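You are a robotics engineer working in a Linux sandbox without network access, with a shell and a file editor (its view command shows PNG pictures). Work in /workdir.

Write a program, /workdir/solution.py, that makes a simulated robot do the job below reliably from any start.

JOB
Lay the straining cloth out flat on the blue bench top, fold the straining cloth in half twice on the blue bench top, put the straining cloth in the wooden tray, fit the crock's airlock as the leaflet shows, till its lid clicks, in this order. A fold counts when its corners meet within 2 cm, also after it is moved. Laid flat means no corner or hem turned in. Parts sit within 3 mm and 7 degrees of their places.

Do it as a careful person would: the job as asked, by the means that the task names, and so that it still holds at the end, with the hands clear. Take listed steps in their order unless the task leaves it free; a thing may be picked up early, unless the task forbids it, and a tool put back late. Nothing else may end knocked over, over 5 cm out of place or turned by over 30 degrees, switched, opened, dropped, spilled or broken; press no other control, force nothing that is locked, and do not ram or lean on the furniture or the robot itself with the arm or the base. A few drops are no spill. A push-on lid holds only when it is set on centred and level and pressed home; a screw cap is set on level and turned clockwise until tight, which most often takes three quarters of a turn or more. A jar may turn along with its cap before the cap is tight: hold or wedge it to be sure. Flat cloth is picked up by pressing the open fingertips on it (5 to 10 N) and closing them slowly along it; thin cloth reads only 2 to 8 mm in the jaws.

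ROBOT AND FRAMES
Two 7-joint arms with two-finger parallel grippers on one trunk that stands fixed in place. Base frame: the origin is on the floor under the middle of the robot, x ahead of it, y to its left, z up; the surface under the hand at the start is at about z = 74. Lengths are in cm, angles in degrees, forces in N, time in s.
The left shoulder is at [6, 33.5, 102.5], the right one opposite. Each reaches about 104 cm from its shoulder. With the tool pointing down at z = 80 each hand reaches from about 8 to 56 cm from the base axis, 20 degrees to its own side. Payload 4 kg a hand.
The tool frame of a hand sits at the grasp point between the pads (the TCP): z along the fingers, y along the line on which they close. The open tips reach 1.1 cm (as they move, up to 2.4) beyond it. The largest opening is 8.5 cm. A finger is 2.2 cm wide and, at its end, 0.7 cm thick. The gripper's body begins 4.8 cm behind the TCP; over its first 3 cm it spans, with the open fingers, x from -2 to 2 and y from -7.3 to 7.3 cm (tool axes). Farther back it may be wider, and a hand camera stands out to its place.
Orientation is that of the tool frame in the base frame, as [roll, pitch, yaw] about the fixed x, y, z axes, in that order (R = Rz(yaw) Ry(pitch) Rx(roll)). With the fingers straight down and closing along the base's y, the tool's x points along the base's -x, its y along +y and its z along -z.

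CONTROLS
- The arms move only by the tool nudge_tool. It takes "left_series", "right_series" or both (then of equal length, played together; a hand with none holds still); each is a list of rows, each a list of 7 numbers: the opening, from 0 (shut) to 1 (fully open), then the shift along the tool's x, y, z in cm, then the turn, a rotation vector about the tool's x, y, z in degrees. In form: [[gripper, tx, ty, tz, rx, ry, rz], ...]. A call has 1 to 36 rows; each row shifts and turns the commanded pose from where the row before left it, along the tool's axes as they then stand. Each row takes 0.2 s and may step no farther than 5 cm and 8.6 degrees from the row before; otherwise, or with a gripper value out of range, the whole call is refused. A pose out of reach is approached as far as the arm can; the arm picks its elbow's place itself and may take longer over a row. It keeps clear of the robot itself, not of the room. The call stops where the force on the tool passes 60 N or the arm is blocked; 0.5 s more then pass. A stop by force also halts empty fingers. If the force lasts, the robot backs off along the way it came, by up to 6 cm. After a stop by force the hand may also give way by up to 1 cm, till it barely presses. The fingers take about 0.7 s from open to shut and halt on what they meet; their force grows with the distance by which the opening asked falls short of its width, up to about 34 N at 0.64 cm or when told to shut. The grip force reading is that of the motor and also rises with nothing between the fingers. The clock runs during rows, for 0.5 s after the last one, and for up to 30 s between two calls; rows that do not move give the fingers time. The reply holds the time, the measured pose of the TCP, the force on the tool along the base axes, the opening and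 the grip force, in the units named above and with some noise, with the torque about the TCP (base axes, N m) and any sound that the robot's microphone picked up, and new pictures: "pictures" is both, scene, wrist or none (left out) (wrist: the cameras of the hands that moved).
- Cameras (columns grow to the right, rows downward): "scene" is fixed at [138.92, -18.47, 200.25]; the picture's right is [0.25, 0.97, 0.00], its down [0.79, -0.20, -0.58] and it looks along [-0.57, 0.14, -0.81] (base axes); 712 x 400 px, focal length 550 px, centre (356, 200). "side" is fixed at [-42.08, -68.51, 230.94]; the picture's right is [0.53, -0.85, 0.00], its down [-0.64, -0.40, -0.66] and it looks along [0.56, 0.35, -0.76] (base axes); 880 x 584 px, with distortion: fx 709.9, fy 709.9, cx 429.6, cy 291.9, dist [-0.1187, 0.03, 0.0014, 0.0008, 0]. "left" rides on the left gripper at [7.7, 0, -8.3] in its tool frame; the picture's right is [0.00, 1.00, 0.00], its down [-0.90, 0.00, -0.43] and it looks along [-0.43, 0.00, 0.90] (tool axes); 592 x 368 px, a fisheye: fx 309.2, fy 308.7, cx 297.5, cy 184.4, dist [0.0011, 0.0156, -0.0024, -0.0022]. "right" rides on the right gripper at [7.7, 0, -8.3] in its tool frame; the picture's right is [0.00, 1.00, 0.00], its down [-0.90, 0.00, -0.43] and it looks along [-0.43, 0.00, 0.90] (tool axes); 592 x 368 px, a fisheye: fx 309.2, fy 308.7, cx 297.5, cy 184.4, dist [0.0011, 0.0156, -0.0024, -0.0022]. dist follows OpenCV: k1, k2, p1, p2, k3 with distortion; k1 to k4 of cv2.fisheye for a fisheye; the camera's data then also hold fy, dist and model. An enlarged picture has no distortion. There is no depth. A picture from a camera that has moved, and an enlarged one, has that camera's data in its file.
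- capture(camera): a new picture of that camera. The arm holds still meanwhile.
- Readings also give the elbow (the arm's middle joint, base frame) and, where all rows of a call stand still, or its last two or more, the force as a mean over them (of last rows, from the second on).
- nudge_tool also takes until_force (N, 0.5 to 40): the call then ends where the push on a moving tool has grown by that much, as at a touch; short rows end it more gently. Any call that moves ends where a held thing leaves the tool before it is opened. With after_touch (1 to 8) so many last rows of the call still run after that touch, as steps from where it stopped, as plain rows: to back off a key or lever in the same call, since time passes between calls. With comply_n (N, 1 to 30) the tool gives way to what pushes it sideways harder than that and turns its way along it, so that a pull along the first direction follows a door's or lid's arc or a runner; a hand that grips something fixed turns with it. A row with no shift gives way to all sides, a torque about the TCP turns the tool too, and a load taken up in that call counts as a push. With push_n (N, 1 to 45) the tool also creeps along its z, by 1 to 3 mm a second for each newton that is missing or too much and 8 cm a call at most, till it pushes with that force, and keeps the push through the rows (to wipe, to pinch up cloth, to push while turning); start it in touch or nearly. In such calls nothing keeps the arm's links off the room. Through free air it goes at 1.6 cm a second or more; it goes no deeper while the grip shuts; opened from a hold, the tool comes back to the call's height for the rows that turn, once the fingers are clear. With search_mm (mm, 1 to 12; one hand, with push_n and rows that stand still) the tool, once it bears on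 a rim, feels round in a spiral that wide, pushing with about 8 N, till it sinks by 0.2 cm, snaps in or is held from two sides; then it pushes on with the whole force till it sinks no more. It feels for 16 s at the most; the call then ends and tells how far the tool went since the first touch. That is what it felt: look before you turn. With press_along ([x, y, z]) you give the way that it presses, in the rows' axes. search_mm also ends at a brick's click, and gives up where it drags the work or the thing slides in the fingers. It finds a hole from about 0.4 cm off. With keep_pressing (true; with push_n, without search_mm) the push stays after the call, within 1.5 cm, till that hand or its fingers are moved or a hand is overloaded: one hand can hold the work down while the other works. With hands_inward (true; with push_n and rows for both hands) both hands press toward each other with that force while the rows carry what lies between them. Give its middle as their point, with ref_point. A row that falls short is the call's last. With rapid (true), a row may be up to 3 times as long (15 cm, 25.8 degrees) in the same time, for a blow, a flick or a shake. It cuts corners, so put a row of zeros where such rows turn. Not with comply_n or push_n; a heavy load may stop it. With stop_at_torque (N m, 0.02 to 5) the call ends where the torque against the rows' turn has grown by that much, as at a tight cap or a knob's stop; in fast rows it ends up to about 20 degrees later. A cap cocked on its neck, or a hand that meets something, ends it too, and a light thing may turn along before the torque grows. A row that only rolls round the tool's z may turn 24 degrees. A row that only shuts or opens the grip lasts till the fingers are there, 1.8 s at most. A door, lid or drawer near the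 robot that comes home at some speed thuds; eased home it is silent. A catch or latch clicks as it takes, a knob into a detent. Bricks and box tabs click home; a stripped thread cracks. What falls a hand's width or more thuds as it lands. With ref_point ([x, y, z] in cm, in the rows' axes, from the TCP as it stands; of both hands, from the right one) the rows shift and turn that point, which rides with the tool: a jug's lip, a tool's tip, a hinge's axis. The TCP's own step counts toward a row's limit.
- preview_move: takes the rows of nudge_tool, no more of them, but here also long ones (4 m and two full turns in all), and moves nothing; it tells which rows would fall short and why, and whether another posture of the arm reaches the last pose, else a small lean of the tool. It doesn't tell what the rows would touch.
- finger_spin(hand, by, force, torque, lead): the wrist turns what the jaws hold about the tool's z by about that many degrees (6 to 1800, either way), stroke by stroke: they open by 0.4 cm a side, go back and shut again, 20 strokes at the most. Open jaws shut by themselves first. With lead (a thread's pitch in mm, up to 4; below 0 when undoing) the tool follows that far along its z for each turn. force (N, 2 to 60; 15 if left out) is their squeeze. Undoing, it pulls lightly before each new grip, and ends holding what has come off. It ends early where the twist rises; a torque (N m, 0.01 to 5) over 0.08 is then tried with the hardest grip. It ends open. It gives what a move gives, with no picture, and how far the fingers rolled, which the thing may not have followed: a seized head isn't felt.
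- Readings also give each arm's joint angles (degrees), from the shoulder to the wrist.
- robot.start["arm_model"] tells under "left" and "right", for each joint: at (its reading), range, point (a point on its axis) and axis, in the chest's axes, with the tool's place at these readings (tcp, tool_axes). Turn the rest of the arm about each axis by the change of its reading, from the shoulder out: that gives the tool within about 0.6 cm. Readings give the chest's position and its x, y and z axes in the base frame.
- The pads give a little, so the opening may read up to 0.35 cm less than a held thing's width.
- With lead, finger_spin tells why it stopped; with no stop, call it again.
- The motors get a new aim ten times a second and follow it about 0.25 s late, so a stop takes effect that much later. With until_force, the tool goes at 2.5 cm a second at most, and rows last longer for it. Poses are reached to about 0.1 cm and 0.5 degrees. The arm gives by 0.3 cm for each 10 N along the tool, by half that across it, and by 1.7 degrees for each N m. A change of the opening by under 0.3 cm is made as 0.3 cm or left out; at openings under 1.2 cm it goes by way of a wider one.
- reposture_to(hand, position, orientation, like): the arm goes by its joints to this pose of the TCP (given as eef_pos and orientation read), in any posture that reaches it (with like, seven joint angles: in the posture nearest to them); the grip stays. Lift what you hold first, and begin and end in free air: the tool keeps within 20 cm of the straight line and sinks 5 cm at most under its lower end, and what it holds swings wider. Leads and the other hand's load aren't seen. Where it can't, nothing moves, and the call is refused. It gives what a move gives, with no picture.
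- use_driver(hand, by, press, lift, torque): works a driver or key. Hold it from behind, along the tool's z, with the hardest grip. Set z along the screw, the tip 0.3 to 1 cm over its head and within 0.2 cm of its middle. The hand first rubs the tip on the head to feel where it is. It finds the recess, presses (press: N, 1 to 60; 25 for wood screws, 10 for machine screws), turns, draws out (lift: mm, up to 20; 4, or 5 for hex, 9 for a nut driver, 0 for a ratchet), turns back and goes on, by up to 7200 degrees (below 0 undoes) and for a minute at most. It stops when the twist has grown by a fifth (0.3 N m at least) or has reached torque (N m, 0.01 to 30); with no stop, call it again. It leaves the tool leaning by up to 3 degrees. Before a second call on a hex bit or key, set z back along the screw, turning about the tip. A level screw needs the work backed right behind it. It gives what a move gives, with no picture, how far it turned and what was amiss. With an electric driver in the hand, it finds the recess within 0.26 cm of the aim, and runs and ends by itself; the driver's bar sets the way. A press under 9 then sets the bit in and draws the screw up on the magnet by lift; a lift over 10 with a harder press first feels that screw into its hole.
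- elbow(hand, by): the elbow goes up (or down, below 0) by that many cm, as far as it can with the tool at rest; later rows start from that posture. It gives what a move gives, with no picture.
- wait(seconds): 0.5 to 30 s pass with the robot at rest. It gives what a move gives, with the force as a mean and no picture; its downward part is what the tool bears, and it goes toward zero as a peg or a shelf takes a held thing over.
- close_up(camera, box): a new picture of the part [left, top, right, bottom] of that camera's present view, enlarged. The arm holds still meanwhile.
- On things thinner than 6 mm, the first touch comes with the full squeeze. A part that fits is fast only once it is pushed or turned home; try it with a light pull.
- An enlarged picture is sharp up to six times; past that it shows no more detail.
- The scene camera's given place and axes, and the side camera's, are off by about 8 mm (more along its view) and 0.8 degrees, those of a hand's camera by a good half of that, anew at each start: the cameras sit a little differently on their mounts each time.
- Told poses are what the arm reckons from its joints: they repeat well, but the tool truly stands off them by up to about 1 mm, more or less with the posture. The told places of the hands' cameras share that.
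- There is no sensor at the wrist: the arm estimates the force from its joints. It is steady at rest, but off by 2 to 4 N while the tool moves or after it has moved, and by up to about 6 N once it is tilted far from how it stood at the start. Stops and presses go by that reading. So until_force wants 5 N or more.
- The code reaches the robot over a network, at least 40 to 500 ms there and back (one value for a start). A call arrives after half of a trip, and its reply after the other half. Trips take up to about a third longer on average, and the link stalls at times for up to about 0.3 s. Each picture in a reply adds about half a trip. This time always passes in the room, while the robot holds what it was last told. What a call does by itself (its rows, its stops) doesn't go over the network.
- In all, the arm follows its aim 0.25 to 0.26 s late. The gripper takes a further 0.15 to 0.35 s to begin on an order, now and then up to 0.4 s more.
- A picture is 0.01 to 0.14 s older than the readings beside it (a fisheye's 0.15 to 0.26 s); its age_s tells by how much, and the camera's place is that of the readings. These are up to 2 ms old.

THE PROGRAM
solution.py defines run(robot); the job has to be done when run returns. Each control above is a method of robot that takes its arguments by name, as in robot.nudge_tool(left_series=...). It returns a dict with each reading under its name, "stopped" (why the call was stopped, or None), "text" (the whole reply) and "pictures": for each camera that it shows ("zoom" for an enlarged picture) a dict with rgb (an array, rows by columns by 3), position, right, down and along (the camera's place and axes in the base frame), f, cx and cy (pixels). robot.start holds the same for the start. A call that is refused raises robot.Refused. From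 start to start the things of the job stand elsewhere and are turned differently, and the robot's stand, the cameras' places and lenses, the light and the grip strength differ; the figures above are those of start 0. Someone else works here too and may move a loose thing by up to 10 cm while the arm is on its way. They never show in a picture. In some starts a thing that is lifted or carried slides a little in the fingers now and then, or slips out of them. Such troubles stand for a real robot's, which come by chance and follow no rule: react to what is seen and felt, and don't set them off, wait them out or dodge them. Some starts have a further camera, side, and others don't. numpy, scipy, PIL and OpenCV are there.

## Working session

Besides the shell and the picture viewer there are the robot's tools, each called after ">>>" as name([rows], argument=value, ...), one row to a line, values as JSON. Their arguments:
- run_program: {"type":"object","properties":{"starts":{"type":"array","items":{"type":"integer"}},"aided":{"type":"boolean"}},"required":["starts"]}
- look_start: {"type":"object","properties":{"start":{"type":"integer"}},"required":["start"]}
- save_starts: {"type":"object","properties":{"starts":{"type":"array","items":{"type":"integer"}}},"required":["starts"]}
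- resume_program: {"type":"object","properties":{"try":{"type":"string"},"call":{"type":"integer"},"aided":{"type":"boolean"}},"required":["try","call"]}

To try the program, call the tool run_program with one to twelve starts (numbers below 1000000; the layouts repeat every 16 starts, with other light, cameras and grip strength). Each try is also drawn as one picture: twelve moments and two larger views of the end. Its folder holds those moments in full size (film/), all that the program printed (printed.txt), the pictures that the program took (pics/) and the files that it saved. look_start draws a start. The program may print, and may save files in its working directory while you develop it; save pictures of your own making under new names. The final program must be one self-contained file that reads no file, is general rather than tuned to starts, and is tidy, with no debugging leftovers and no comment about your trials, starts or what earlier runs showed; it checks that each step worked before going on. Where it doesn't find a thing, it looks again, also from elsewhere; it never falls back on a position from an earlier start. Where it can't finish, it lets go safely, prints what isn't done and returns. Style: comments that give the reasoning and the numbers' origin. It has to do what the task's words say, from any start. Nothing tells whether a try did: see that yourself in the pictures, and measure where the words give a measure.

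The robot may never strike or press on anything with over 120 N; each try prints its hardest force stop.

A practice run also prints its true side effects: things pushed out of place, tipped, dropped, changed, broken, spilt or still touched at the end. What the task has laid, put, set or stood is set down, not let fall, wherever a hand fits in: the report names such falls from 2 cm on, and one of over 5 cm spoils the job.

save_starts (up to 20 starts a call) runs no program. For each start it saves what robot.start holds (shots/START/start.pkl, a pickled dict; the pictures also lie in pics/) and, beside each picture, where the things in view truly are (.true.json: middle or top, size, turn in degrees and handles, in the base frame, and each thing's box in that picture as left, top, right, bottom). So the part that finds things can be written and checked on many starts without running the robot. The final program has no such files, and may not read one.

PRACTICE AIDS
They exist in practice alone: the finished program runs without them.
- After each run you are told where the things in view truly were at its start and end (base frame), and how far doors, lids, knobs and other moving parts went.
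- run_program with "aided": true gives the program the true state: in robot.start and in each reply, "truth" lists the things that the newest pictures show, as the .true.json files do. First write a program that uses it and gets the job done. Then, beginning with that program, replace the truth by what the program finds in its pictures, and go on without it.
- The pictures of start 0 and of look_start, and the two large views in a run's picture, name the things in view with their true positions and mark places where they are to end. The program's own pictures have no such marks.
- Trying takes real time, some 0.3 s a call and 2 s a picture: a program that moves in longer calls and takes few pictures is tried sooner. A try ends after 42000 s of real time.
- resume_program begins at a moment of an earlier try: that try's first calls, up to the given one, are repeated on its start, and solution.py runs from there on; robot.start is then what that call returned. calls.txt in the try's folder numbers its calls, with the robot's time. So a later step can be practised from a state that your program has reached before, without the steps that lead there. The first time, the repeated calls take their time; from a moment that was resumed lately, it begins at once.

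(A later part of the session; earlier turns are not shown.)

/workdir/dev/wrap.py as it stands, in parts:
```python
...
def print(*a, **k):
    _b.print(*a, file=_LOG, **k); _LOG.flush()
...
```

```bash
cd /workdir && cat src/e_circle.py; cat > st.py <<'EOF'
import re,glob,numpy as np,sys
np.set_printoptions(precision=2,suppress=True,linewidth=200)
name=sys.argv[1]
for f in sorted(glob.glob('runs/01[56]_start*/log.txt')):
    L=open(f).read().split('\n'); first=True
    for i,l in enumerate(L):
        if l.startswith('ROUND') and name in l and "'free'" in l and 'sight' in L[i-1]:
            nums=lambda s:np.array([float(x) for x in re.findall(r'-?\d+\.?\d*',s)])
            g=nums(re.search(r'guess (\[.*?\])',l)[1]); got=nums(re.search(r'got (\[.*?\])',l)[1]); fr=nums(re.search(r"'free', array\((\[.*?\])",l)[1])
            t=re.search(r"\[\('.*?', (\[.*?\]), (\[.*?\]), (\d+)",l); T=np.r_[nums(t[1])[:2],nums(t[2])[1]]
            sup=re.search(r"\] (\d\.\d\d) \('free'.*?\), (\d\.\d+)\)",l)
            nxt=next((x for x in L[i:i+8] if x.startswith('sunk')),'')
            print(f[5:16],'guess',g-T,'got',got-T,'free',fr-T,sup[1],sup[2],'tilt',t[3],nxt[:15])
EOF
python3 st.py bung
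```

```text
Circle = namedtuple('Circle', 'centre axis support')


def find_round(picture, guess, edges, reach, rise=0.0, tilt=0.0, axis=UP, squeezed=np.zeros(3)):
    """The top of a round thing within reach of guess, rise of its height and tilt degrees of the axis.

    edges are its circles, as radius and depth under the top; of a lower one, only the arc that faces the camera
    shows. Their size in the picture gives their distance, so the height need not be known. Of rubber that is
    squeezed out of round, only what lies within 0.8 cm of its middle in that direction is used.
    """
    light = cv2.GaussianBlur(np.log(picture.rgb.astype(np.float32) + 20), (0, 0), picture.data['f'] / 900)
    ray = np.asarray(guess) - picture.position
    sides = np.array([unit(np.cross(axis, LEFT)), unit(np.cross(axis, np.cross(axis, LEFT)))])
    spokes, radii, depths = (np.array(column) for column in zip(*[
        (spoke, radius, depth) for radius, depth in edges for spoke in (heading(a) @ sides for a in range(0, 360, 6))
        if (depth < 0.5 or -ray @ spoke > radius + 0.5) and abs(spoke @ squeezed) * radius < 0.8]))

    def support(states, width):
        """A state is a shift in x and y, a rise along the line of sight and two slopes."""
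        centres = guess + np.c_[states[:, :2], np.zeros(len(states))] + states[:, 2:3] * ray / ray[2]
        slopes = states[:, 3:] @ sides
        middles = centres[:, None] - depths[:, None] * (axis + slopes)[:, None]
        sloped = spokes - (slopes @ spokes.T)[..., None] * axis
        inner, outer = (cv2.remap(light, picture.project(middles + sloped * (radii[:, None] + offset)).astype('f'),
                                  None, cv2.INTER_LINEAR, borderMode=cv2.BORDER_REPLICATE)
                        for offset in (-width, width))
        step = np.linalg.norm(outer - inner, axis=2)
        return centres, (step / (step + 0.15)).mean(1)

    shifts, levels, slope = grid(reach, 0.07), int(rise / 0.3), math.radians(tilt)
    states = np.array([(*shift, 0.3 * level, 0, 0) for level in range(-levels, levels + 1) for shift in shifts])
    state = states[np.concatenate([support(some, 0.06)[1] for some in np.array_split(states, 20)]).argmax()]
    if tilt:
        states = state + np.pad(grid(slope, 0.015), ((0, 0), (3, 0)))
        state = states[support(states, 0.06)[1].argmax()]
    limits = np.array([reach + 0.1, reach + 0.1, rise, slope, slope])
    steps = np.array(np.meshgrid(*[[0, -1, 1] if limit else [0] for limit in limits])).reshape(5, -1).T
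    for size in 0.8 ** np.arange(14):
        states = np.clip(state + steps * size * (0.04, 0.04, 0.15, 0.02, 0.02), -limits, limits)
        centres, scores = support(states, 0.035)
        state = states[scores.argmax()]
    return Circle(centres[scores.argmax()], unit(axis + state[3:] @ sides), scores.max())


015_start0/ guess [-0.09  0.07  0.  ] got [-0.07  0.05  0.  ] free [-0.18  0.04 -0.21] 0.73 0.79 tilt 0 sunk bung 0.59 
015_start0/ guess [-0.04  0.08 -0.02] got [ 0.    0.15 -0.02] free [-0.15  0.11 -0.29] 0.71 0.81 tilt 0 sunk bung 0.75 
015_start1/ guess [-0.07  0.02 -0.01] got [-0.03 -0.06 -0.01] free [-0.24 -0.06 -0.39] 0.76 0.79 tilt 0 sunk bung 1.37 
015_start10 guess [-0.16  0.    0.02] got [-0.31  0.02 -0.42] free [-0.31  0.02 -0.42] 0.79 0.79 tilt 0 sunk bung 0.44 
015_start10 guess [-0.28  0.06 -0.47] got [-0.31  0.02 -0.47] free [-0.28  0.02 -0.4 ] 0.78 0.78 tilt 0 sunk bung 0.44 
015_start10 guess [-0.28  0.   -0.41] got [-0.26  0.03 -0.41] free [-0.26  0.03 -0.41] 0.78 0.78 tilt 0 sunk bung 0.44 
015_start10 guess [-0.29  0.01 -0.51] got [-0.31  0.02 -0.51] free [-0.3   0.02 -0.49] 0.79 0.79 tilt 0 sunk bung 0.82 
015_start11 guess [-0.22  0.06  0.04] got [-0.33  0.04 -0.38] free [-0.33  0.04 -0.38] 0.75 0.75 tilt 0 sunk bung 1.04 
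015_start14 guess [-0.01 -0.07  0.03] got [ 0.   -0.13  0.03] free [-0.11 -0.11 -0.18] 0.76 0.77 tilt 0 sunk bung 0.64 
015_start2/ guess [-0.08 -0.01 -0.03] got [-0.09 -0.06 -0.03] free [-0.2  -0.07 -0.28] 0.76 0.81 tilt 0 sunk bung 0.8 [
015_start3/ guess [-0.06 -0.03 -0.06] got [-0.12  0.   -0.06] free [-0.25 -0.01 -0.32] 0.73 0.8 tilt 0 sunk bung 1.57 
015_start4/ guess [-0.08 -0.01  0.01] got [-0.09 -0.06  0.01] free [-0.22 -0.05 -0.26] 0.74 0.82 tilt 0 sunk bung 1.0 [
015_start5/ guess [-0.18  0.02  0.03] got [-0.07 -0.08  0.03] free [-0.18 -0.03 -0.2 ] 0.76 0.8 tilt 0 sunk bung 1.6 [
015_start6/ guess [ 0.03 -0.08  0.03] got [-0.06 -0.14  0.03] free [-0.14 -0.14 -0.12] 0.79 0.81 tilt 0 sunk bung 1.48 
015_start7/ guess [-0.07 -0.01  0.03] got [-0.31 -0.01 -0.41] free [-0.31 -0.01 -0.41] 0.78 0.78 tilt 0 sunk bung 0.77 
015_start8/ guess [-0.03  0.07 -0.04] got [-0.07  0.02 -0.04] free [-0.15  0.02 -0.17] 0.80 0.8 tilt 0 sunk bung 0.83 
016_start16 guess [-0.18  0.03 -0.05] got [-0.15  0.   -0.05] free [-0.27  0.   -0.29] 0.73 0.78 tilt 0 sunk bung 0.53 
016_start16 guess [-0.07 -0.06 -0.01] got [-0.26 -0.07 -0.35] free [-0.26 -0.07 -0.35] 0.78 0.78 tilt 0 sunk bung 0.34 
016_start16 guess [-0.26 -0.04 -0.33] got [-0.25 -0.04 -0.33] free [-0.21 -0.04 -0.27] 0.77 0.78 tilt 0 sunk bung 0.36 
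016_start16 guess [-0.32 -0.04 -0.38] got [-0.32  0.   -0.38] free [-0.27  0.   -0.29] 0.78 0.78 tilt 0 sunk bung 0.94 
016_start17 guess [-0.04 -0.02  0.15] got [-0.05 -0.09 -0.23] free [-0.05 -0.09 -0.23] 0.81 0.81 tilt 2 sunk bung 1.68 
016_start18 guess [ 0.01 -0.06  0.03] got [-0.3  -0.05 -0.47] free [-0.3  -0.05 -0.47] 0.77 0.77 tilt 0 sunk bung 0.5 [
016_start18 guess [-0.3   0.01 -0.54] got [-0.27 -0.01 -0.54] free [-0.24 -0.01 -0.48] 0.78 0.78 tilt 0 sunk bung 0.52 
016_start18 guess [-0.28 -0.04 -0.51] got [-0.27 -0.03 -0.51] free [-0.24 -0.03 -0.45] 0.77 0.78 tilt 0 sunk bung 0.54 
016_start18 guess [-0.31 -0.05 -0.59] got [-0.37 -0.07 -0.59] free [-0.3  -0.07 -0.46] 0.77 0.78 tilt 0 sunk bung 0.6 [
016_start18 guess [-0.28 -0.01 -0.45] got [-0.26 -0.04 -0.45] free [-0.25 -0.04 -0.43] 0.78 0.78 tilt 0 sunk bung 0.5 [
016_start18 guess [-0.34 -0.1  -0.5 ] got [-0.34 -0.06 -0.5 ] free [-0.33 -0.06 -0.47] 0.77 0.77 tilt 0 sunk bung 0.54 
016_start18 guess [-0.02 -0.04 -0.03] got [-0.31 -0.04 -0.51] free [-0.31 -0.04 -0.51] 0.78 0.78 tilt 0 sunk bung 0.48 
016_start18 guess [-0.31 -0.04 -0.49] got [-0.29 -0.06 -0.49] free [-0.29 -0.06 -0.49] 0.78 0.78 tilt 0 sunk bung 0.5 [
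016_start18 guess [-0.22 -0.07 -0.43] got [-0.25 -0.07 -0.43] free [-0.27 -0.07 -0.46] 0.80 0.8 tilt 0 sunk bung 0.47 
016_start18 guess [-0.33 -0.07 -0.48] got [-0.33 -0.07 -0.48] free [-0.29 -0.07 -0.41] 0.80 0.8 tilt 0 sunk bung 1.06 
016_start22 guess [-0.02  0.07 -0.02] got [-0.12  0.08 -0.02] free [-0.2   0.08 -0.2 ] 0.79 0.82 tilt 0 sunk bung 1.58 
016_start23 guess [-0.06 -0.01  0.01] got [-0.13  0.01  0.01] free [-0.21  0.   -0.16] 0.77 0.79 tilt 0 sunk bung 0.54 
016_start23 guess [-0.11 -0.04 -0.02] got [-0.1  -0.05 -0.02] free [-0.23 -0.05 -0.26] 0.76 0.8 tilt 0 sunk bung 0.6 [
016_start23 guess [-0.13 -0.04  0.04] got [-0.09 -0.04  0.04] free [-0.23 -0.03 -0.21] 0.74 0.79 tilt 0 sunk bung 0.55 
016_start23 guess [-0.01 -0.1  -0.01] got [-0.04 -0.13 -0.01] free [-0.19 -0.13 -0.28] 0.75 0.79 tilt 0 sunk bung 0.61 
016_start25 guess [ 0.01 -0.1   0.05] got [ 0.03 -0.08  0.05] free [-0.08 -0.06 -0.19] 0.72 0.8 tilt 0 sunk bung 0.75 
016_start27 guess [-0.04  0.02 -0.04] got [-0.09 -0.03 -0.04] free [-0.16 -0.04 -0.17] 0.80 0.81 tilt 0 sunk bung 0.72 
016_start28 guess [-0.09  0.05 -0.03] got [-0.29  0.04 -0.56] free [-0.29  0.04 -0.56] 0.82 0.82 tilt 1 sunk bung 1.73 
016_start29 guess [-0.2  -0.01 -0.02] got [-0.38 -0.05 -0.5 ] free [-0.38 -0.05 -0.5 ] 0.81 0.81 tilt 0 sunk bung 0.47 
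016_start29 guess [-0.38 -0.08 -0.44] got [-0.36 -0.08 -0.44] free [-0.37 -0.08 -0.45] 0.81 0.81 tilt 0 sunk bung 0.48 
016_start29 guess [-0.41 -0.08 -0.45] got [-0.44 -0.09 -0.45] free [-0.43 -0.09 -0.43] 0.81 0.81 tilt 0 sunk bung 0.47 
016_start29 guess [-0.39 -0.13 -0.52] got [-0.4  -0.12 -0.52] free [-0.39 -0.12 -0.5 ] 0.81 0.81 tilt 0 
016_start31 guess [ 0.05 -0.01 -0.01] got [-0.21 -0.04 -0.48] free [-0.21 -0.04 -0.48] 0.78 0.78 tilt 0 sunk bung 0.49 
016_start31 guess [-0.25 -0.08 -0.43] got [-0.24 -0.06 -0.43] free [-0.11 -0.06 -0.22] 0.78 0.79 tilt 0 sunk bung 0.48 
016_start31 guess [-0.28  0.06 -0.53] got [-0.27  0.04 -0.53] free [-0.27  0.03 -0.52] 0.75 0.75 tilt 0 sunk bung 0.5 [
016_start31 guess [-0.27 -0.01 -0.48] got [-0.26 -0.01 -0.48] free [-0.12 -0.01 -0.24] 0.77 0.78 tilt 0 sunk bung 1.11 
```

```bash
cd /workdir && f(){ grep -v -E 'capture|close_up' | cut -c1-270 | sed 's/; the commanded pose.*//; s/axis \[[^]]*\]//; s/J\[[^]]*\]//'; }; echo 18; sed -n 371,393p runs/016_start18/log.txt | f; echo 16; sed -n 364,408p runs/016_start16/log.txt | f; echo 31;  sed -n 318,340p runs/016_start31/log.txt | f; echo 27; sed -n 366,409p runs/016_start27/log.txt | f
```

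```text
18
ROUND guess [74.28 15.71 89.2 ] got [74.3 15.7 89.2]  0.84 None [('cider crock', [74.3, 15.8, 81.6], [74.0, 89.2], 0)]
  #269 t548.0 insert<fit | l p[74.4, 15.6, 94.5] F[0, 0, -1] g3.15/16 
  #270 t550.8 insert<fit | l p[74.2, 15.7, 92.7] F[0, -2, -3] g3.15/15  | stopped in row 10 (left hand): the force on the tool changed by as much as was asked
sunk bung 1.06 [-0.14  0.05 -0.  ]
  #271 t553.5 push<seat_home<fit | l p[74.1, 15.7, 92.3] F[-8, 0, 13] g3.15/16 
  #272 t554.5 push<seat_home<fit | l p[74.1, 15.7, 92.3] F[-3, 0, 7] g3.15/15 
  #273 t557.1 seat_home<fit | l p[73.5, 15.8, 95.5] F[0, 0, -1] g4.93/0 
  #274 t558.5 seat_home<fit | l p[69.3, 15.8, 95.4] F[0, -1, 1] g5.60/0 
  #275 t559.4 seat_home<fit | l p[69.3, 15.8, 95.4] F[0, -1, 1] g5.60/0 
  #276 t560.4 seat_home<fit | l p[69.4, 15.7, 96.3] F[0, 0, 0] g5.60/0 
ROUND guess [74.3 15.7 90.4] got [74.29 15.68 90.96]  0.87 ('free', array([74.29, 15.68, 90.96]), 0.87) [('rubber bung', [74.4, 15.7, 89.7], [88.3, 91.1], 0)]
  #278 t564.2 seat_home<fit | l p[75.0, 15.7, 94.8] F[-1, 0, 0] g0.00/24 
  #279 t566.9 push<seat_home<fit | l p[74.9, 15.8, 92.8] F[-13, 3, 38] g0.00/21 
  #280 t568.0 push<seat_home<fit | l p[74.9, 15.8, 92.8] F[-2, 0, 20] g0.00/22 
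  #281 t569.0 seat_home<fit | l p[74.5, 15.8, 93.0] F[1, -3, -14] g0.00/22 
  #282 t570.5 seat_home<fit | l p[69.1, 15.7, 94.5] F[1, -1, -1] g5.60/0 
  #283 t571.5 seat_home<fit | l p[69.1, 15.7, 94.5] F[0, 0, 0] g5.60/0 
  #284 t572.5 seat_home<fit | l p[69.4, 15.7, 96.2] F[-1, -1, 0] g5.60/0 
ROUND guess [74.3 15.7 90.4] got [74.73 16.43 90.4 ]  0.43 ('free', array([74.78, 16.28, 91.9 ]), 0.43) [('rubber bung', [72.6, 15.8, 89.3], [87.7, 90.9], 4)]
Fitting the airlock: the bung is not on the crock
  #286 t574.9 put_back<fit | l p[69.4, 15.7, 101.2] F[-1, 0, -2] g5.21/0 
16
ROUND guess [62.8  17.47 89.2 ] got [62.81 17.45 89.2 ]  0.81 None [('cider crock', [62.9, 17.5, 81.6], [74.0, 89.2], 0)]
  #280 t674.7 insert<fit | l p[62.7, 17.4, 93.9] F[0, -1, 2] g3.23/18 
  #281 t677.4 insert<fit | l p[62.8, 17.5, 92.7] F[0, 0, 2] g3.23/18  | stopped in row 9 (left hand): the force on the tool changed by as much as was asked
sunk bung 0.53 [-0.03  0.06  0.04]
  #282 t678.7 insert<fit | l p[62.8, 17.5, 95.7] F[-1, 0, 1] g3.23/19 
  #283 t680.1 sight<insert<fit | l p[57.7, 17.5, 95.7] F[1, -1, 0] g3.23/18 
ROUND guess [57.83 17.44 94.49] got [57.64 17.43 94.15]  0.78 ('free', array([57.64, 17.43, 94.15]), 0.78) [('rubber bung', [57.9, 17.5, 93.1], [91.7, 94.5], 0)]
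ROUND guess [62.81 17.45 89.2 ] got [62.82 17.45 89.2 ]  0.81 None [('cider crock', [62.9, 17.5, 81.6], [74.0, 89.2], 0)]
  #286 t683.0 insert<fit | l p[62.8, 17.5, 94.2] F[0, 1, 1] g3.20/18 
  #287 t685.5 insert<fit | l p[62.9, 17.5, 93.2] F[0, 1, 2] g3.20/18  | stopped in row 9 (left hand): the force on the tool changed by as much as was asked
sunk bung 0.34 [0.04 0.03 0.04]
  #288 t686.6 insert<fit | l p[62.9, 17.5, 96.1] F[1, 0, 0] g3.20/17 
  #289 t688.1 sight<insert<fit | l p[57.9, 17.4, 96.0] F[1, 0, 0] g3.20/18 
ROUND guess [57.84 17.36 94.47] got [57.85 17.36 94.47]  0.77 ('free', array([57.89, 17.36, 94.53]), 0.78) [('rubber bung', [58.1, 17.4, 93.4], [92.0, 94.8], 0)]
ROUND guess [62.82 17.45 89.2 ] got [62.81 17.43 89.2 ]  0.80 None [('cider crock', [62.9, 17.5, 81.6], [74.0, 89.2], 0)]
  #292 t690.9 insert<fit | l p[62.9, 17.4, 94.2] F[0, 0, 1] g3.20/17 
  #293 t693.3 insert<fit | l p[63.0, 17.5, 93.2] F[0, 0, 3] g3.20/18  | stopped in row 8 (left hand): the force on the tool changed by as much as was asked
sunk bung 0.36 [0.12 0.09 0.02]
  #294 t694.5 insert<fit | l p[63.0, 17.5, 96.1] F[1, -1, 0] g3.20/18 
  #295 t695.9 sight<insert<fit | l p[57.8, 17.5, 96.1] F[1, 0, 0] g3.20/18 
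ROUND guess [57.78 17.46 94.52] got [57.78 17.5  94.52]  0.78 ('free', array([57.83, 17.5 , 94.61]), 0.78) [('rubber bung', [58.1, 17.5, 93.5], [92.1, 94.9], 0)]
ROUND guess [62.81 17.43 89.2 ] got [62.8  17.47 89.2 ]  0.81 None [('cider crock', [62.9, 17.5, 81.6], [74.0, 89.2], 0)]
  #298 t698.7 insert<fit | l p[62.9, 17.5, 94.3] F[0, -1, 1] g3.20/18 
  #299 t701.6 insert<fit | l p[62.7, 17.4, 92.6] F[0, -1, 1] g3.20/17  | stopped in row 10 (left hand): the force on the tool changed by as much as was asked
sunk bung 0.94 [-0.2  -0.05 -0.04]
  #300 t704.4 push<seat_home<fit | l p[62.7, 17.4, 92.3] F[-3, 0, 14] g3.20/18 
  #301 t705.4 push<seat_home<fit | l p[62.7, 17.4, 92.3] F[1, -1, 7] g3.20/17 
  #302 t708.2 seat_home<fit | l p[62.2, 17.4, 95.9] F[0, -1, 1] g4.93/0 
  #303 t709.6 seat_home<fit | l p[57.6, 17.5, 95.6] F[1, 0, 2] g5.63/0 
ROUND guess [62.8  17.47 90.4 ] got [62.84 17.38 91.05]  0.87 ('free', array([62.84, 17.38, 91.05]), 0.87) [('rubber bung', [63.0, 17.4, 89.7], [88.3, 91.1], 1)]
  #305 t712.9 seat_home<fit | l p[63.3, 17.5, 94.4] F[0, 0, 1] g0.00/34 
  #306 t713.9 seat_home<fit | l p[63.3, 17.5, 94.4] F[0, 0, 0] g0.00/34 
  #307 t714.8 seat_home<fit | l p[63.5, 17.5, 94.8] F[0, 0, 1] g0.00/35 
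  #308 t717.6 push<seat_home<fit | l p[63.5, 17.5, 92.8] F[-12, 3, 39] g0.00/33 
  #309 t718.6 push<seat_home<fit | l p[63.5, 17.5, 92.8] F[1, 1, 16] g0.00/32 
  #310 t719.9 seat_home<fit | l p[63.2, 17.5, 95.5] F[1, 0, -17] g0.00/32 
  #311 t721.3 seat_home<fit | l p[57.5, 17.5, 95.0] F[1, 0, 1] g5.68/0  | heard: thud
31
ROUND guess [58.03 13.29 94.52] got [58.04 13.29 94.52]  0.77 ('free', array([58.18, 13.29, 94.76]), 0.78) [('rubber bung', [58.3, 13.3, 93.6], [92.2, 95.0], 0)]
ROUND guess [63.09 13.32 89.2 ] got [63.1 13.3 89.2]  0.84 None [('cider crock', [63.1, 13.3, 81.6], [74.0, 89.2], 0)]
  #235 t482.1 insert<fit | l p[63.1, 13.4, 94.4] F[1, 1, -1] g3.33/14 
  #236 t484.9 insert<fit | l p[63.0, 13.3, 92.6] F[1, 0, 2] g3.33/13  | stopped in row 11 (left hand): the force on the tool changed by as much as was asked
sunk bung 1.11 [-0.1  -0.03 -0.01]
  #237 t487.5 push<seat_home<fit | l p[62.9, 13.3, 92.3] F[-4, 3, 13] g3.33/13 
  #238 t488.4 push<seat_home<fit | l p[62.9, 13.3, 92.3] F[-1, 2, 6] g3.33/13 
  #239 t490.9 seat_home<fit | l p[62.6, 13.3, 95.9] F[-1, 0, -3] g4.96/0 
  #240 t492.2 seat_home<fit | l p[58.1, 13.3, 95.9] F[1, 1, -1] g5.63/0 
ROUND guess [63.1 13.3 90.4] got [63.13 13.27 90.97]  0.87 ('free', array([63.13, 13.27, 90.97]), 0.87) [('rubber bung', [63.2, 13.3, 89.7], [88.2, 91.1], 1)]
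  #242 t495.2 seat_home<fit | l p[63.8, 13.3, 94.4] F[-2, 1, 1] g0.00/25 
  #243 t496.0 seat_home<fit | l p[63.7, 13.3, 94.4] F[-2, 2, 0] g0.00/24 
  #244 t498.8 push<seat_home<fit | l p[63.8, 13.3, 92.8] F[-10, 4, 39] g0.00/20 
  #245 t499.7 push<seat_home<fit | l p[63.8, 13.3, 92.8] F[2, 1, 15] g0.00/20 
  #246 t500.6 seat_home<fit | l p[63.4, 13.3, 95.5] F[1, 2, -1] g0.00/25 
  #247 t502.0 seat_home<fit | l p[57.7, 13.4, 95.1] F[-2, 2, 0] g5.60/0 
  #248 t502.8 seat_home<fit | l p[57.8, 13.4, 95.0] F[-2, 2, 0] g5.60/0 
  #249 t503.7 seat_home<fit | l p[58.1, 13.3, 96.2] F[0, 0, -1] g5.60/0 
ROUND guess [63.1 13.3 90.4] got [63.17 13.27 90.4 ]  0.88 ('free', array([63.17, 13.27, 90.37]), 0.88) [('rubber bung', [63.2, 13.3, 89.0], [87.6, 90.4], 0)]
  #251 t506.0 come_over<reach_standing<reach | l p[47.6, 14.8, 101.3] F[2, 1, -1] g4.99/0 
27
ROUND guess [69.65  7.42 89.2 ] got [69.66  7.41 89.2 ]  0.80 None [('cider crock', [69.7, 7.4, 81.6], [74.0, 89.2], 0)]
  #270 t667.5 insert<fit | l p[69.5, 7.4, 93.7] F[-2, -3, -2] g3.19/15  | hardest press of base, trunk or arm so far: 64 N
  #271 t670.2 insert<fit | l p[69.6, 7.4, 92.3] F[-2, -1, -1] g3.19/16  | hardest press of base, trunk or arm so far: 64 N | stopped in row 10 (left hand): the force on the tool changed by as much as was asked
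sunk bung 0.72 [0.06 0.09 0.02]
  #272 t672.9 push<seat_home<fit | l p[69.6, 7.4, 91.9] F[-5, 0, 15] g3.19/14  | hardest press of base, trunk or arm so far: 64 N
  #273 t673.8 push<seat_home<fit | l p[69.6, 7.4, 91.9] F[0, -2, 7] g3.19/15  | hardest press of base, trunk or arm so far: 64 N
  #274 t676.3 seat_home<fit | l p[69.0, 7.4, 95.2] F[-2, -2, -1] g4.96/0  | hardest press of base, trunk or arm so far: 64 N
  #275 t677.6 seat_home<fit | l p[64.4, 7.5, 94.9] F[-1, -1, -1] g5.65/0  | hardest press of base, trunk or arm so far: 64 N
  #276 t678.5 seat_home<fit | l p[64.4, 7.5, 94.9] F[-1, -1, -1] g5.65/0  | hardest press of base, trunk or arm so far: 64 N
  #277 t679.4 seat_home<fit | l p[64.6, 7.5, 95.6] F[-1, -2, 0] g5.65/0  | hardest press of base, trunk or arm so far: 64 N
ROUND guess [69.66  7.41 90.4 ] got [69.77  7.41 90.91]  0.88 ('free', array([69.77,  7.41, 90.91]), 0.88) [('rubber bung', [69.7, 7.3, 89.4], [88.0, 90.9], 0)]
  #279 t682.6 seat_home<fit | l p[70.4, 7.4, 94.7] F[0, -2, 0] g0.00/22  | hardest press of base, trunk or arm so far: 64 N
  #280 t685.3 push<seat_home<fit | l p[70.4, 7.4, 92.9] F[-13, 4, 39] g0.00/20  | hardest press of base, trunk or arm so far: 64 N
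  #281 t686.2 push<seat_home<fit | l p[70.3, 7.4, 92.9] F[-1, -2, 19] g0.00/20  | hardest press of base, trunk or arm so far: 64 N
  #282 t687.1 seat_home<fit | l p[70.2, 7.4, 96.2] F[-2, -1, 4] g0.00/21  | hardest press of base, trunk or arm so far: 64 N
  #283 t688.4 seat_home<fit | l p[64.3, 7.5, 94.0] F[0, -2, 1] g5.61/0  | heard: thud | hardest press of base, trunk or arm so far: 64 N
  #284 t689.3 seat_home<fit | l p[64.3, 7.5, 94.0] F[0, -2, 1] g5.61/0  | hardest press of base, trunk or arm so far: 64 N
  #285 t690.3 seat_home<fit | l p[64.6, 7.5, 95.5] F[0, -2, 1] g5.61/0  | hardest press of base, trunk or arm so far: 64 N
ROUND guess [69.66  7.41 90.4 ] got [69.72  7.55 90.4 ]  0.59 ('free', array([69.75,  7.6 , 90.62]), 0.61) [('cider crock', [69.5, 7.5, 81.6], [74.0, 89.2], 0)]
  #287 t693.6 come_over<reach_standing<reach | l p[49.8, -0.0, 101.3] F[-2, -3, -1] g5.00/0  | hardest press of base, trunk or arm so far: 64 N
  #288 t695.8 come_over<reach_standing<reach | l p[49.8, -0.1, 88.8] F[-1, -3, 0] g5.00/0  | hardest press of base, trunk or arm so far: 64 N
ROUND guess [49.98 -0.12 80.4 ] got [51.43 -0.24 80.4 ]  0.48 None [('rubber bung', [50.1, -0.4, 75.4], [74.0, 76.8], 180)]
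  #290 t698.3 find_lying<find_lying<reach | l p[44.6, -0.1, 93.2] F[-1, -2, 0] g8.53/0  | hardest press of base, trunk or arm so far: 64 N
Fitting the airlock: the cup is not where it was seen
  #292 t701.3 put_back<fit | l p[44.6, -0.0, 98.2] F[-3, -3, 0] g5.00/0  | hardest press of base, trunk or arm so far: 64 N
  #293 t703.1 see_things<fit | l p[46.8, 4.0, 111.2] F[-1, -3, 0] g8.53/0  | hardest press of base, trunk or arm so far: 64 N
  #295 t705.5 see_things<fit | l p[55.2, 25.4, 111.4] F[-1, -1, 0] g8.53/0  | hardest press of base, trunk or arm so far: 64 N
crock 0.5 lid 0.87 block 0.83 cup 0.69 float 0.88   #297 t709.7 come_over<reach_standing<reach | l p[41.2, -4.9, 101.3] F[-1, -3, 0] g5.00/0  | hardest press of base, trunk or arm so far: 64 N
  #298 t711.9 come_over<reach_standing<reach | l p[41.2, -5.0, 88.8] F[-1, -1, 0] g5.00/0  | hardest press of base, trunk or arm so far: 64 N
ROUND guess [41.49 -5.03 80.4 ] got [41.81 -5.98 80.4 ]  0.34 None [('airlock cup', [40.7, -6.1, 75.7], [73.5, 78.0], 90)]
  #300 t715.1 find_lying<find_lying<reach | l p[36.1, -5.0, 93.0] F[-2, -2, -1] g8.53/0  | hardest press of base, trunk or arm so far: 64 N
FOUND LYING cup (array([40.89, -6.13, 75.69]), array([-0.85, -0.53,  0.  ])) [{'name': 'airlock cup', 'centre': [40.7, -6.1, 75.7], 'size': [3.4, 3.4, 7.0], 'yaw': 120.0, 'tilt': 90, 'foot_top_z': [73.5, 78.0]}]
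  #302 t717.9 come_over<shift_part<put_right | l p[40.8, -6.0, 101.4] F[-3, -2, 1] g5.00/0  | hardest press of base, trunk or arm so far: 64 N
  #303 t719.6 come_over<shift_part<put_right | l p[40.8, -6.1, 85.9] F[-2, -3, 0] g5.00/0  | hardest press of base, trunk or arm so far: 64 N
  #304 t721.4 grip<shift_part<put_right | l p[40.8, -6.1, 81.0] F[-2, -2, 2] g5.00/0  | hardest press of base, trunk or arm so far: 64 N
```

```bash
cd /workdir && f(){ grep -v -E 'capture|close_up' | sed 's/; the commanded pose.*//; s/<lay_flat//; s/<put_cloth_away//g' | cut -c1-330; }; echo 27; sed -n 152,178p runs/016_start27/log.txt | f; echo 16; sed -n 268,296p runs/016_start16/log.txt | f; echo 29;  sed -n 88,103p runs/016_start29/log.txt | f
```

```text
27
  #120 t311.3 slide<slide_to_edge<at_edge | l p[36.8, -15.8, 81.9] F[-2, -2, 0] g0.00/24 J[42, 46, -22, 86, 18, 42, -78] | r p[36.9, -45.9, 82.0] F[0, 0, -2] g0.00/25 J[-37, 29, -9, 120, -6, 38, 42]
PEEK slid TRUE [[62.7, -44.5, 75.0], [58.6, -19.3, 77.8], [30.4, -13.7, 73.7], [30.5, -47.7, 74.2]] top 77.8 open 0.76
  #122 t315.7 see_cloth<see_again<at_edge | l p[48.8, 31.2, 101.7] F[-2, -3, -1] g8.53/0 J[-14, 20, -23, 90, 8, 72, -10] | r p[50.9, -51.6, 115.2] F[-1, -1, 0] g8.53/0 J[-45, 37, -24, 43, -10, 113, 110]
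SEEN open 0.75 angle 2.0 size [39.  34.4] gaps [0.7 0.3 3.8 9.6] sides [ 0.1  0.6 -2.2 -1. ] spill 0.4 corners [[30.8, -13.5], [30.4, -48.0], [69.9, -44.4], [68.7, -12.2]] 
     TRUE [[62.7, -44.5, 75.0], [58.6, -19.3, 77.8], [30.4, -13.7, 73.7], [30.5, -47.7, 74.2]] top 77.8 open 0.76
  #124 t320.4 take_corners<face_pass | l p[57.8, -0.1, 100.5] F[2, -1, 2] g6.51/0 J[-7, 41, -38, 78, -20, 53, -10] | r p[57.6, -60.7, 101.2] F[-1, 0, -3] g6.51/0 J[-39, 54, -4, 32, -17, 108, 33]
  #125 t322.0 lift_elbow<take_corners<face_pass | l p[57.8, -0.1, 100.5] F[0, 0, 1] g6.51/0 J[1, 38, -22, 78, -32, 57, -1] | left hand out of reach, approached as far as the arm can: row 1
  #126 t326.2 take_corners<face_pass | l p[29.5, -10.6, 82.6] F[-1, 0, 2] g6.51/0 J[-18, 108, -82, 132, -37, -34, 53] | r p[29.5, -50.8, 82.9] F[-2, -1, -1] g6.51/0 J[-68, 63, -11, 88, -17, 92, 71]
  #127 t331.1 lift_elbow<take_corners<face_pass | l p[29.5, -10.6, 82.6] F[0, -2, 2] g6.51/0 J[4, 66, -35, 132, 53, -46, -59]
  #128 t333.2 take_corners<face_pass | l p[29.4, -10.5, 74.3] F[0, -2, 2] g6.51/0 J[12, 83, -28, 134, 39, -68, -42] | r p[29.4, -50.8, 74.5] F[-1, -3, -1] g6.51/0 J[-73, 72, -9, 89, -21, 82, 74]
  #129 t334.1 take_corners<face_pass | l p[29.4, -10.5, 74.3] F[0, -2, 2] g6.51/0 J[12, 83, -28, 134, 39, -68, -42]
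  #130 t335.0 take_corners<face_pass | l p[29.5, -10.9, 74.5] F[-1, -1, 0] g6.51/0 J[12, 82, -28, 134, 38, -67, -42]
  #131 t339.3 take_corners<face_pass | l p[30.6, -13.9, 75.1] F[-1, -5, 4] g0.17/31 J[15, 80, -31, 130, 35, -63, -45] | r p[30.3, -47.7, 75.1] F[0, 1, -2] g0.17/30 J[-72, 71, -11, 94, -23, 77, 74]
PEEK faced TRUE [[62.4, -44.6, 75.1], [58.5, -19.4, 77.9], [30.5, -13.5, 75.3], [30.5, -48.1, 75.2]] top 77.9 open 0.76
  #133 t342.7 face_pass | l p[34.5, -14.2, 98.1] F[-1, -4, 1] g0.17/30 J[-13, 59, -76, 117, 10, 2, -122] | r p[34.2, -47.8, 98.1] F[0, 1, -2] g0.17/30 J[-45, 44, 14, 88, -32, 111, -15]
  #134 t345.5 face_pass | l p[29.7, -8.9, 109.4] F[-2, -1, 2] g0.17/31 J[-29, 45, -94, 118, 3, 17, -130] | r p[30.6, -40.1, 109.6] F[0, -2, -3] g0.17/30 J[-34, 15, 16, 98, -28, 107, -30] | the left upper arm leant on something, up to 55 N | hardest press of base, trunk or arm so far: 42 N | stopped in row 6 (left hand): the arm 
Laying the cloth flat: a move was stopped: stopped in row 6 (left hand): the arm was blocked (upper arm on something outsid
  #135 t348.6 lay_down | l p[29.6, -17.7, 122.8] F[-1, -1, 1] g0.17/31 J[36, 36, -73, 44, 40, 99, -83] | r p[30.0, -43.2, 122.5] F[-1, -1, -3] g0.17/30 J[-27, -2, 6, 77, -9, 111, 30] | hardest press of base, trunk or arm so far: 42 N
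  #136 t354.2 lay_down | l p[63.7, -19.7, 80.0] F[0, -1, 1] g0.17/30 J[22, 77, -63, 43, 59, 60, -58] | r p[64.2, -43.2, 79.5] F[-2, -2, -3] g0.17/30 J[-15, 54, 1, 69, -12, 60, 22] | hardest press of base, trunk or arm so far: 42 N
  #137 t356.4 let_go<lay_down | l p[63.6, -17.9, 85.9] F[0, -3, -1] g3.36/0 J[21, 72, -64, 44, 55, 64, -56] | r p[64.2, -45.0, 85.5] F[1, 0, -3] g3.36/0 J[-16, 50, 1, 65, -11, 68, 22] | hardest press of base, trunk or arm so far: 42 N
  #138 t359.6 rest<lay_down | l p[51.8, 22.4, 100.5] F[-1, 0, 1] g8.53/0 J[-31, 45, -81, 85, 43, 82, -47] | r p[51.6, -33.3, 101.4] F[0, -1, -1] g8.53/0 J[0, 22, 2, 86, -3, 73, 3] | the left upper arm leant on something, up to 41 N | hardest press of base, trunk or arm so far: 42 N | stopped in row 13 (left hand): the arm was bl
  #139 t360.5 rest<lay_down | r p[49.0, -31.1, 102.0] F[0, -1, 1] g8.53/0 J[2, 18, 2, 90, -2, 72, 0] | the left upper arm leant on something, up to 14 N | hardest press of base, trunk or arm so far: 42 N
  #140 t364.9 rest<lay_down | l p[49.0, 31.0, 102.0] F[-1, -1, 1] g8.53/0 J[2, 18, -1, 90, 0, 72, -2] | the left upper arm leant on something, up to 15 N | hardest press of base, trunk or arm so far: 42 N
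  #141 t368.2 see_cloth | l p[49.0, 31.0, 102.1] F[-2, -1, 0] g8.53/0 J[2, 18, -1, 89, 0, 73, -3] | r p[51.2, -46.7, 114.8] F[0, -1, 0] g8.53/0 J[-38, 32, -14, 52, -18, 108, 112] | hardest press of base, trunk or arm so far: 42 N
16
  #212 t541.0 slide<slide_to_edge<at_edge | l p[41.7, -16.8, 81.9] F[1, 2, 0] g0.00/34 J[40, 44, -7, 96, -43, 24, -8] | r p[41.9, -29.6, 82.1] F[1, 1, 0] g0.00/34 J[-35, 37, -23, 119, -26, 38, 38]
PEEK slid TRUE [[35.8, -15.7, 73.8], [35.4, -14.9, 74.1], [74.3, -13.2, 74.1], [74.6, -14.7, 74.1]] top 75.8 open 0.5
  #214 t545.5 see_cloth<see<see_again | l p[48.3, 31.4, 101.8] F[0, 0, 0] g8.51/0 J[17, 18, 20, 92, -6, 72, 4] | r p[56.1, -37.6, 115.1] F[0, 1, 0] g8.51/0 J[-35, 36, -37, 48, -5, 103, 93]
  #215 t546.4 see_cloth<see<see_again | l p[48.3, 31.3, 101.8] F[0, 0, 0] g8.51/0 J[17, 18, 20, 92, -6, 72, 4]
  #216 t547.4 see_cloth<see<see_again | l p[49.0, 31.0, 101.9] F[0, 0, -1] g8.51/0 J[17, 18, 20, 90, -6, 73, 4]
SEEN open 0.50 angle 2.0 size [39.  17.2] gaps [0.3 0.1 0.1 0.4] sides [-0.7  1.  -0.2  0.1] spill 1.2 corners [[35.9, -14.8], [35.3, -31.3], [75.2, -30.0], [74.9, -13.0]] 
     TRUE [[35.8, -15.7, 73.8], [35.4, -14.9, 74.1], [74.3, -13.2, 74.1], [74.6, -14.7, 74.1]] top 75.8 open 0.5
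  #218 t551.5 take_corners<fold<fold_twice | l p[58.1, -1.6, 100.7] F[1, 1, 0] g6.53/0 J[17, 37, 4, 77, -49, 65, 8] | r p[57.9, -44.5, 100.7] F[0, 1, 0] g6.53/0 J[-39, 48, -18, 57, -24, 96, 27]
  #219 t554.4 take_corners<fold<fold_twice | l p[34.7, -12.1, 82.9] F[1, 2, 1] g6.53/0 J[16, 58, -17, 124, -114, 55, 97] | r p[34.6, -34.2, 82.7] F[0, 0, 0] g6.53/0 J[-59, 61, -22, 108, -26, 69, 66]
  #220 t555.8 lift_elbow<take_corners<fold | l p[34.7, -12.1, 82.9] F[1, 2, 1] g6.53/0 J[20, 57, -11, 124, -114, 60, 94] | left hand out of reach, approached as far as the arm can: row 1
  #221 t557.1 take_corners<fold<fold_twice | l p[34.6, -12.1, 74.5] F[0, 4, 0] g6.53/0 J[25, 72, -10, 126, -134, 72, 112] | r p[34.4, -34.2, 74.3] F[1, 0, -2] g6.53/0 J[-65, 73, -20, 111, -30, 55, 74]
  #222 t558.1 take_corners<fold<fold_twice | r p[34.5, -34.3, 74.3] F[0, 1, 0] g6.53/0 J[-65, 72, -20, 111, -30, 55, 74]
  #223 t562.3 take_corners<fold<fold_twice | l p[35.5, -15.6, 75.5] F[0, -6, 2] g0.24/42 J[28, 71, -12, 122, -136, 69, 108] | r p[35.4, -30.8, 75.0] F[0, 10, 1] g0.32/14 J[-63, 73, -23, 114, -33, 51, 74]
  #224 t566.2 squeeze<take_corners<fold | r p[35.3, -30.3, 75.2] F[0, 4, -1] g0.24/42 J[-62, 73, -23, 114, -33, 51, 74]
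PEEK faced TRUE [[35.6, -15.6, 75.3], [35.1, -14.9, 75.6], [73.1, -13.5, 74.1], [73.4, -14.9, 74.1]] top 76.0 open 0.5
  #226 t570.9 fold<fold_twice | l p[54.8, -15.0, 94.2] F[-1, -9, -2] g0.24/42 J[13, 49, -17, 87, -73, 46, -65] | r p[54.9, -29.6, 94.0] F[-2, 14, 0] g0.24/42 J[-28, 49, -4, 84, -50, 86, -51]
  #227 t571.9 fold<fold_twice | l p[54.8, -15.0, 94.2] F[-1, -9, -2] g0.24/42 J[13, 49, -17, 87, -73, 45, -65] | r p[54.9, -29.6, 94.0] F[-2, 14, 0] g0.24/43 J[-28, 49, -4, 84, -50, 86, -51]
  #228 t572.9 fold<fold_twice | l p[55.0, -15.0, 94.4] F[0, -18, -3] g0.24/43 J[13, 49, -17, 87, -73, 45, -65] | r p[55.1, -29.7, 94.2] F[0, 21, 0] g0.24/42 J[-28, 49, -4, 84, -50, 86, -52]
  #229 t573.8 fold<fold_twice | l p[54.9, -14.8, 94.3] F[1, -26, -2] g0.24/42 J[13, 49, -17, 87, -72, 46, -66] | r p[55.1, -29.7, 94.2] F[-1, 30, 0] g0.24/42 J[-28, 49, -4, 84, -50, 86, -52]
  #230 t578.4 fold<fold_twice | l p[73.6, -15.3, 78.1] F[1, -4, -1] g0.24/43 J[31, 71, 13, 44, -51, 46, -148] | r p[74.5, -28.0, 77.8] F[-1, 5, 2] g0.29/43 J[-6, 72, 14, 42, -48, 79, -127] | stopped in row 16 (left hand): the arm was blocked
Starting over with the cloth: a move was stopped: stopped in row 16 (left hand): the arm was blocked
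  #231 t583.2 lay_down | l p[50.2, -16.5, 122.4] F[0, -21, 0] g0.32/42 J[40, 28, -4, 47, -11, 73, -41] | r p[51.1, -28.5, 122.3] F[0, 24, 1] g0.32/42 J[-7, 22, -7, 48, -11, 110, -2]
  #232 t587.6 lay_down | l p[68.6, -17.2, 79.8] F[0, -9, 0] g0.24/42 J[32, 66, -6, 47, -10, 43, -25] | r p[69.3, -28.3, 79.5] F[1, 10, 1] g0.29/43 J[-4, 58, -5, 61, -9, 61, 6]
  #233 t589.8 let_go<lay_down | l p[68.9, -14.6, 85.4] F[0, 0, 0] g3.44/0 J[31, 61, -5, 48, -10, 49, -25] | r p[69.2, -30.9, 85.2] F[0, 1, 0] g3.36/0 J[-6, 54, -5, 58, -8, 68, 6]
  #234 t594.2 rest<lay_down | l p[50.0, 32.3, 100.9] F[1, 0, 1] g8.51/0 J[1, 20, 1, 89, -1, 71, 2] | r p[48.8, -32.0, 101.7] F[1, 1, 0] g8.51/0 J[-2, 18, -3, 90, 0, 72, -1]
  #235 t597.5 see_tray<move_tray | l p[49.9, 32.4, 100.9] F[1, 0, 0] g8.51/0 J[1, 20, 1, 89, -1, 71, 2] | r p[73.8, -57.5, 110.2] F[1, 0, 0] g8.51/0 J[-28, 37, -3, 53, -14, 61, 29]
29
  #71 t182.0 pinch_pass<pinch_best_side | l p[42.1, -8.7, 115.2] F[0, -3, -2] g0.24/36 J[28, 33, -40, 49, 15, 95, -58] | r p[42.2, -36.6, 115.5] F[-1, 3, -1] g0.21/36 J[-39, 10, -30, 78, -5, 95, 8] | head pan, tilt: [-5.1, 54.1] | stopped in row 6 (left hand): the force on the tool changed by as much as was asked
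PEEK taut TRUE [[40.3, -36.3, 113.3], [47.6, -37.4, 85.2], [48.4, -14.8, 86.9], [40.6, -8.7, 115.0]] top 115.9 open 0.18
  #73 t185.1 pinch_pass<pinch_best_side | l p[29.1, -9.2, 90.5] F[-2, -1, 0] g0.24/36 J[33, 31, -37, 101, 19, 45, -76] | r p[29.0, -36.4, 90.5] F[1, 0, 1] g0.21/36 J[-43, 6, -23, 133, -10, 46, 27] | head pan, tilt: [-5.1, 54.1]
  #74 t190.2 pinch_pass<pinch_best_side | l p[71.8, -9.0, 77.4] F[0, -1, 4] g0.24/37 J[18, 72, -34, 45, 28, 50, -39] | r p[72.1, -36.6, 76.9] F[-1, 0, 2] g0.21/36 J[-12, 66, -13, 49, 2, 67, 6] | head pan, tilt: [-5.1, 54.1]
  #75 t192.2 let_go<pinch_pass<pinch_best_side | l p[71.6, -7.2, 83.0] F[0, 0, 0] g3.43/0 J[17, 66, -35, 46, 26, 55, -38] | r p[72.0, -38.3, 82.7] F[0, -1, -1] g3.39/0 J[-14, 62, -13, 46, 2, 74, 7] | head pan, tilt: [-5.1, 54.1]
  #76 t196.2 see_cloth | l p[49.1, 31.0, 102.0] F[0, 0, 0] g8.50/0 J[-27, 24, -43, 88, 16, 74, -18] | r p[51.3, -38.3, 115.1] F[0, 2, 1] g8.50/0 J[-45, 30, -45, 60, -4, 99, 93] | head pan, tilt: [-5.1, 54.1]
SEEN open 0.69 angle -8.0 size [34.4 39. ] gaps [7.4 0.5 4.9 8. ] sides [ 0.  -0.4  0.   0. ] spill 0.2 corners [[49.9, 2.0], [44.8, -36.7], [78.5, -41.4], [83.9, -2.8]] 
     TRUE [[69.1, -40.1, 74.3], [45.0, -36.5, 74.6], [49.4, -12.3, 74.1], [70.5, -8.7, 77.6]] top 77.6 open 0.68
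SIDES [('near', 13.6), ('right', 6.3), ('left', 13.7), ('far', 11.0)]
  #78 t203.3 pinch<pinch_pass<pinch_best_side | l p[47.4, -32.1, 98.4] F[0, -1, 1] g5.00/0 J[48, 55, -40, 44, 45, 65, -33] | r p[70.5, -37.9, 98.2] F[-2, 0, -1] g5.04/0 J[3, 48, 0, 47, 15, 82, -79] | left hand out of reach, approached as far as the arm can: row 21 (row 21: the arm would meet the other arm; short by 1.2 cm and 1.
Laying the cloth flat: a move was stopped: out of reach
  #79 t205.1 lay_down | l p[47.4, -28.0, 101.3] F[0, -1, -1] g3.39/0 J[43, 49, -41, 53, 43, 64, -33] | r p[70.4, -41.9, 101.2] F[-2, -1, -1] g3.43/0 J[-1, 48, 0, 42, 14, 86, -74] | head pan, tilt: [-5.1, 54.1]
  #80 t208.5 rest<lay_down | l p[48.4, 31.2, 100.3] F[0, -2, 0] g8.47/0 J[-30, 24, -44, 92, 15, 70, -18] | r p[49.0, -30.9, 102.0] F[-1, -1, 0] g8.47/0 J[-14, 20, -23, 89, 8, 73, -11] | head pan, tilt: [-5.1, 54.1]
  #81 t209.8 lift_elbow<rest<lay_down | l p[48.4, 31.1, 100.3] F[-1, 1, 0] g8.47/0 J[-23, 21, -34, 92, 11, 69, -14] | left hand out of reach, approached as far as the arm can: row 1 | head pan, tilt: [-5.1, 54.1]
```

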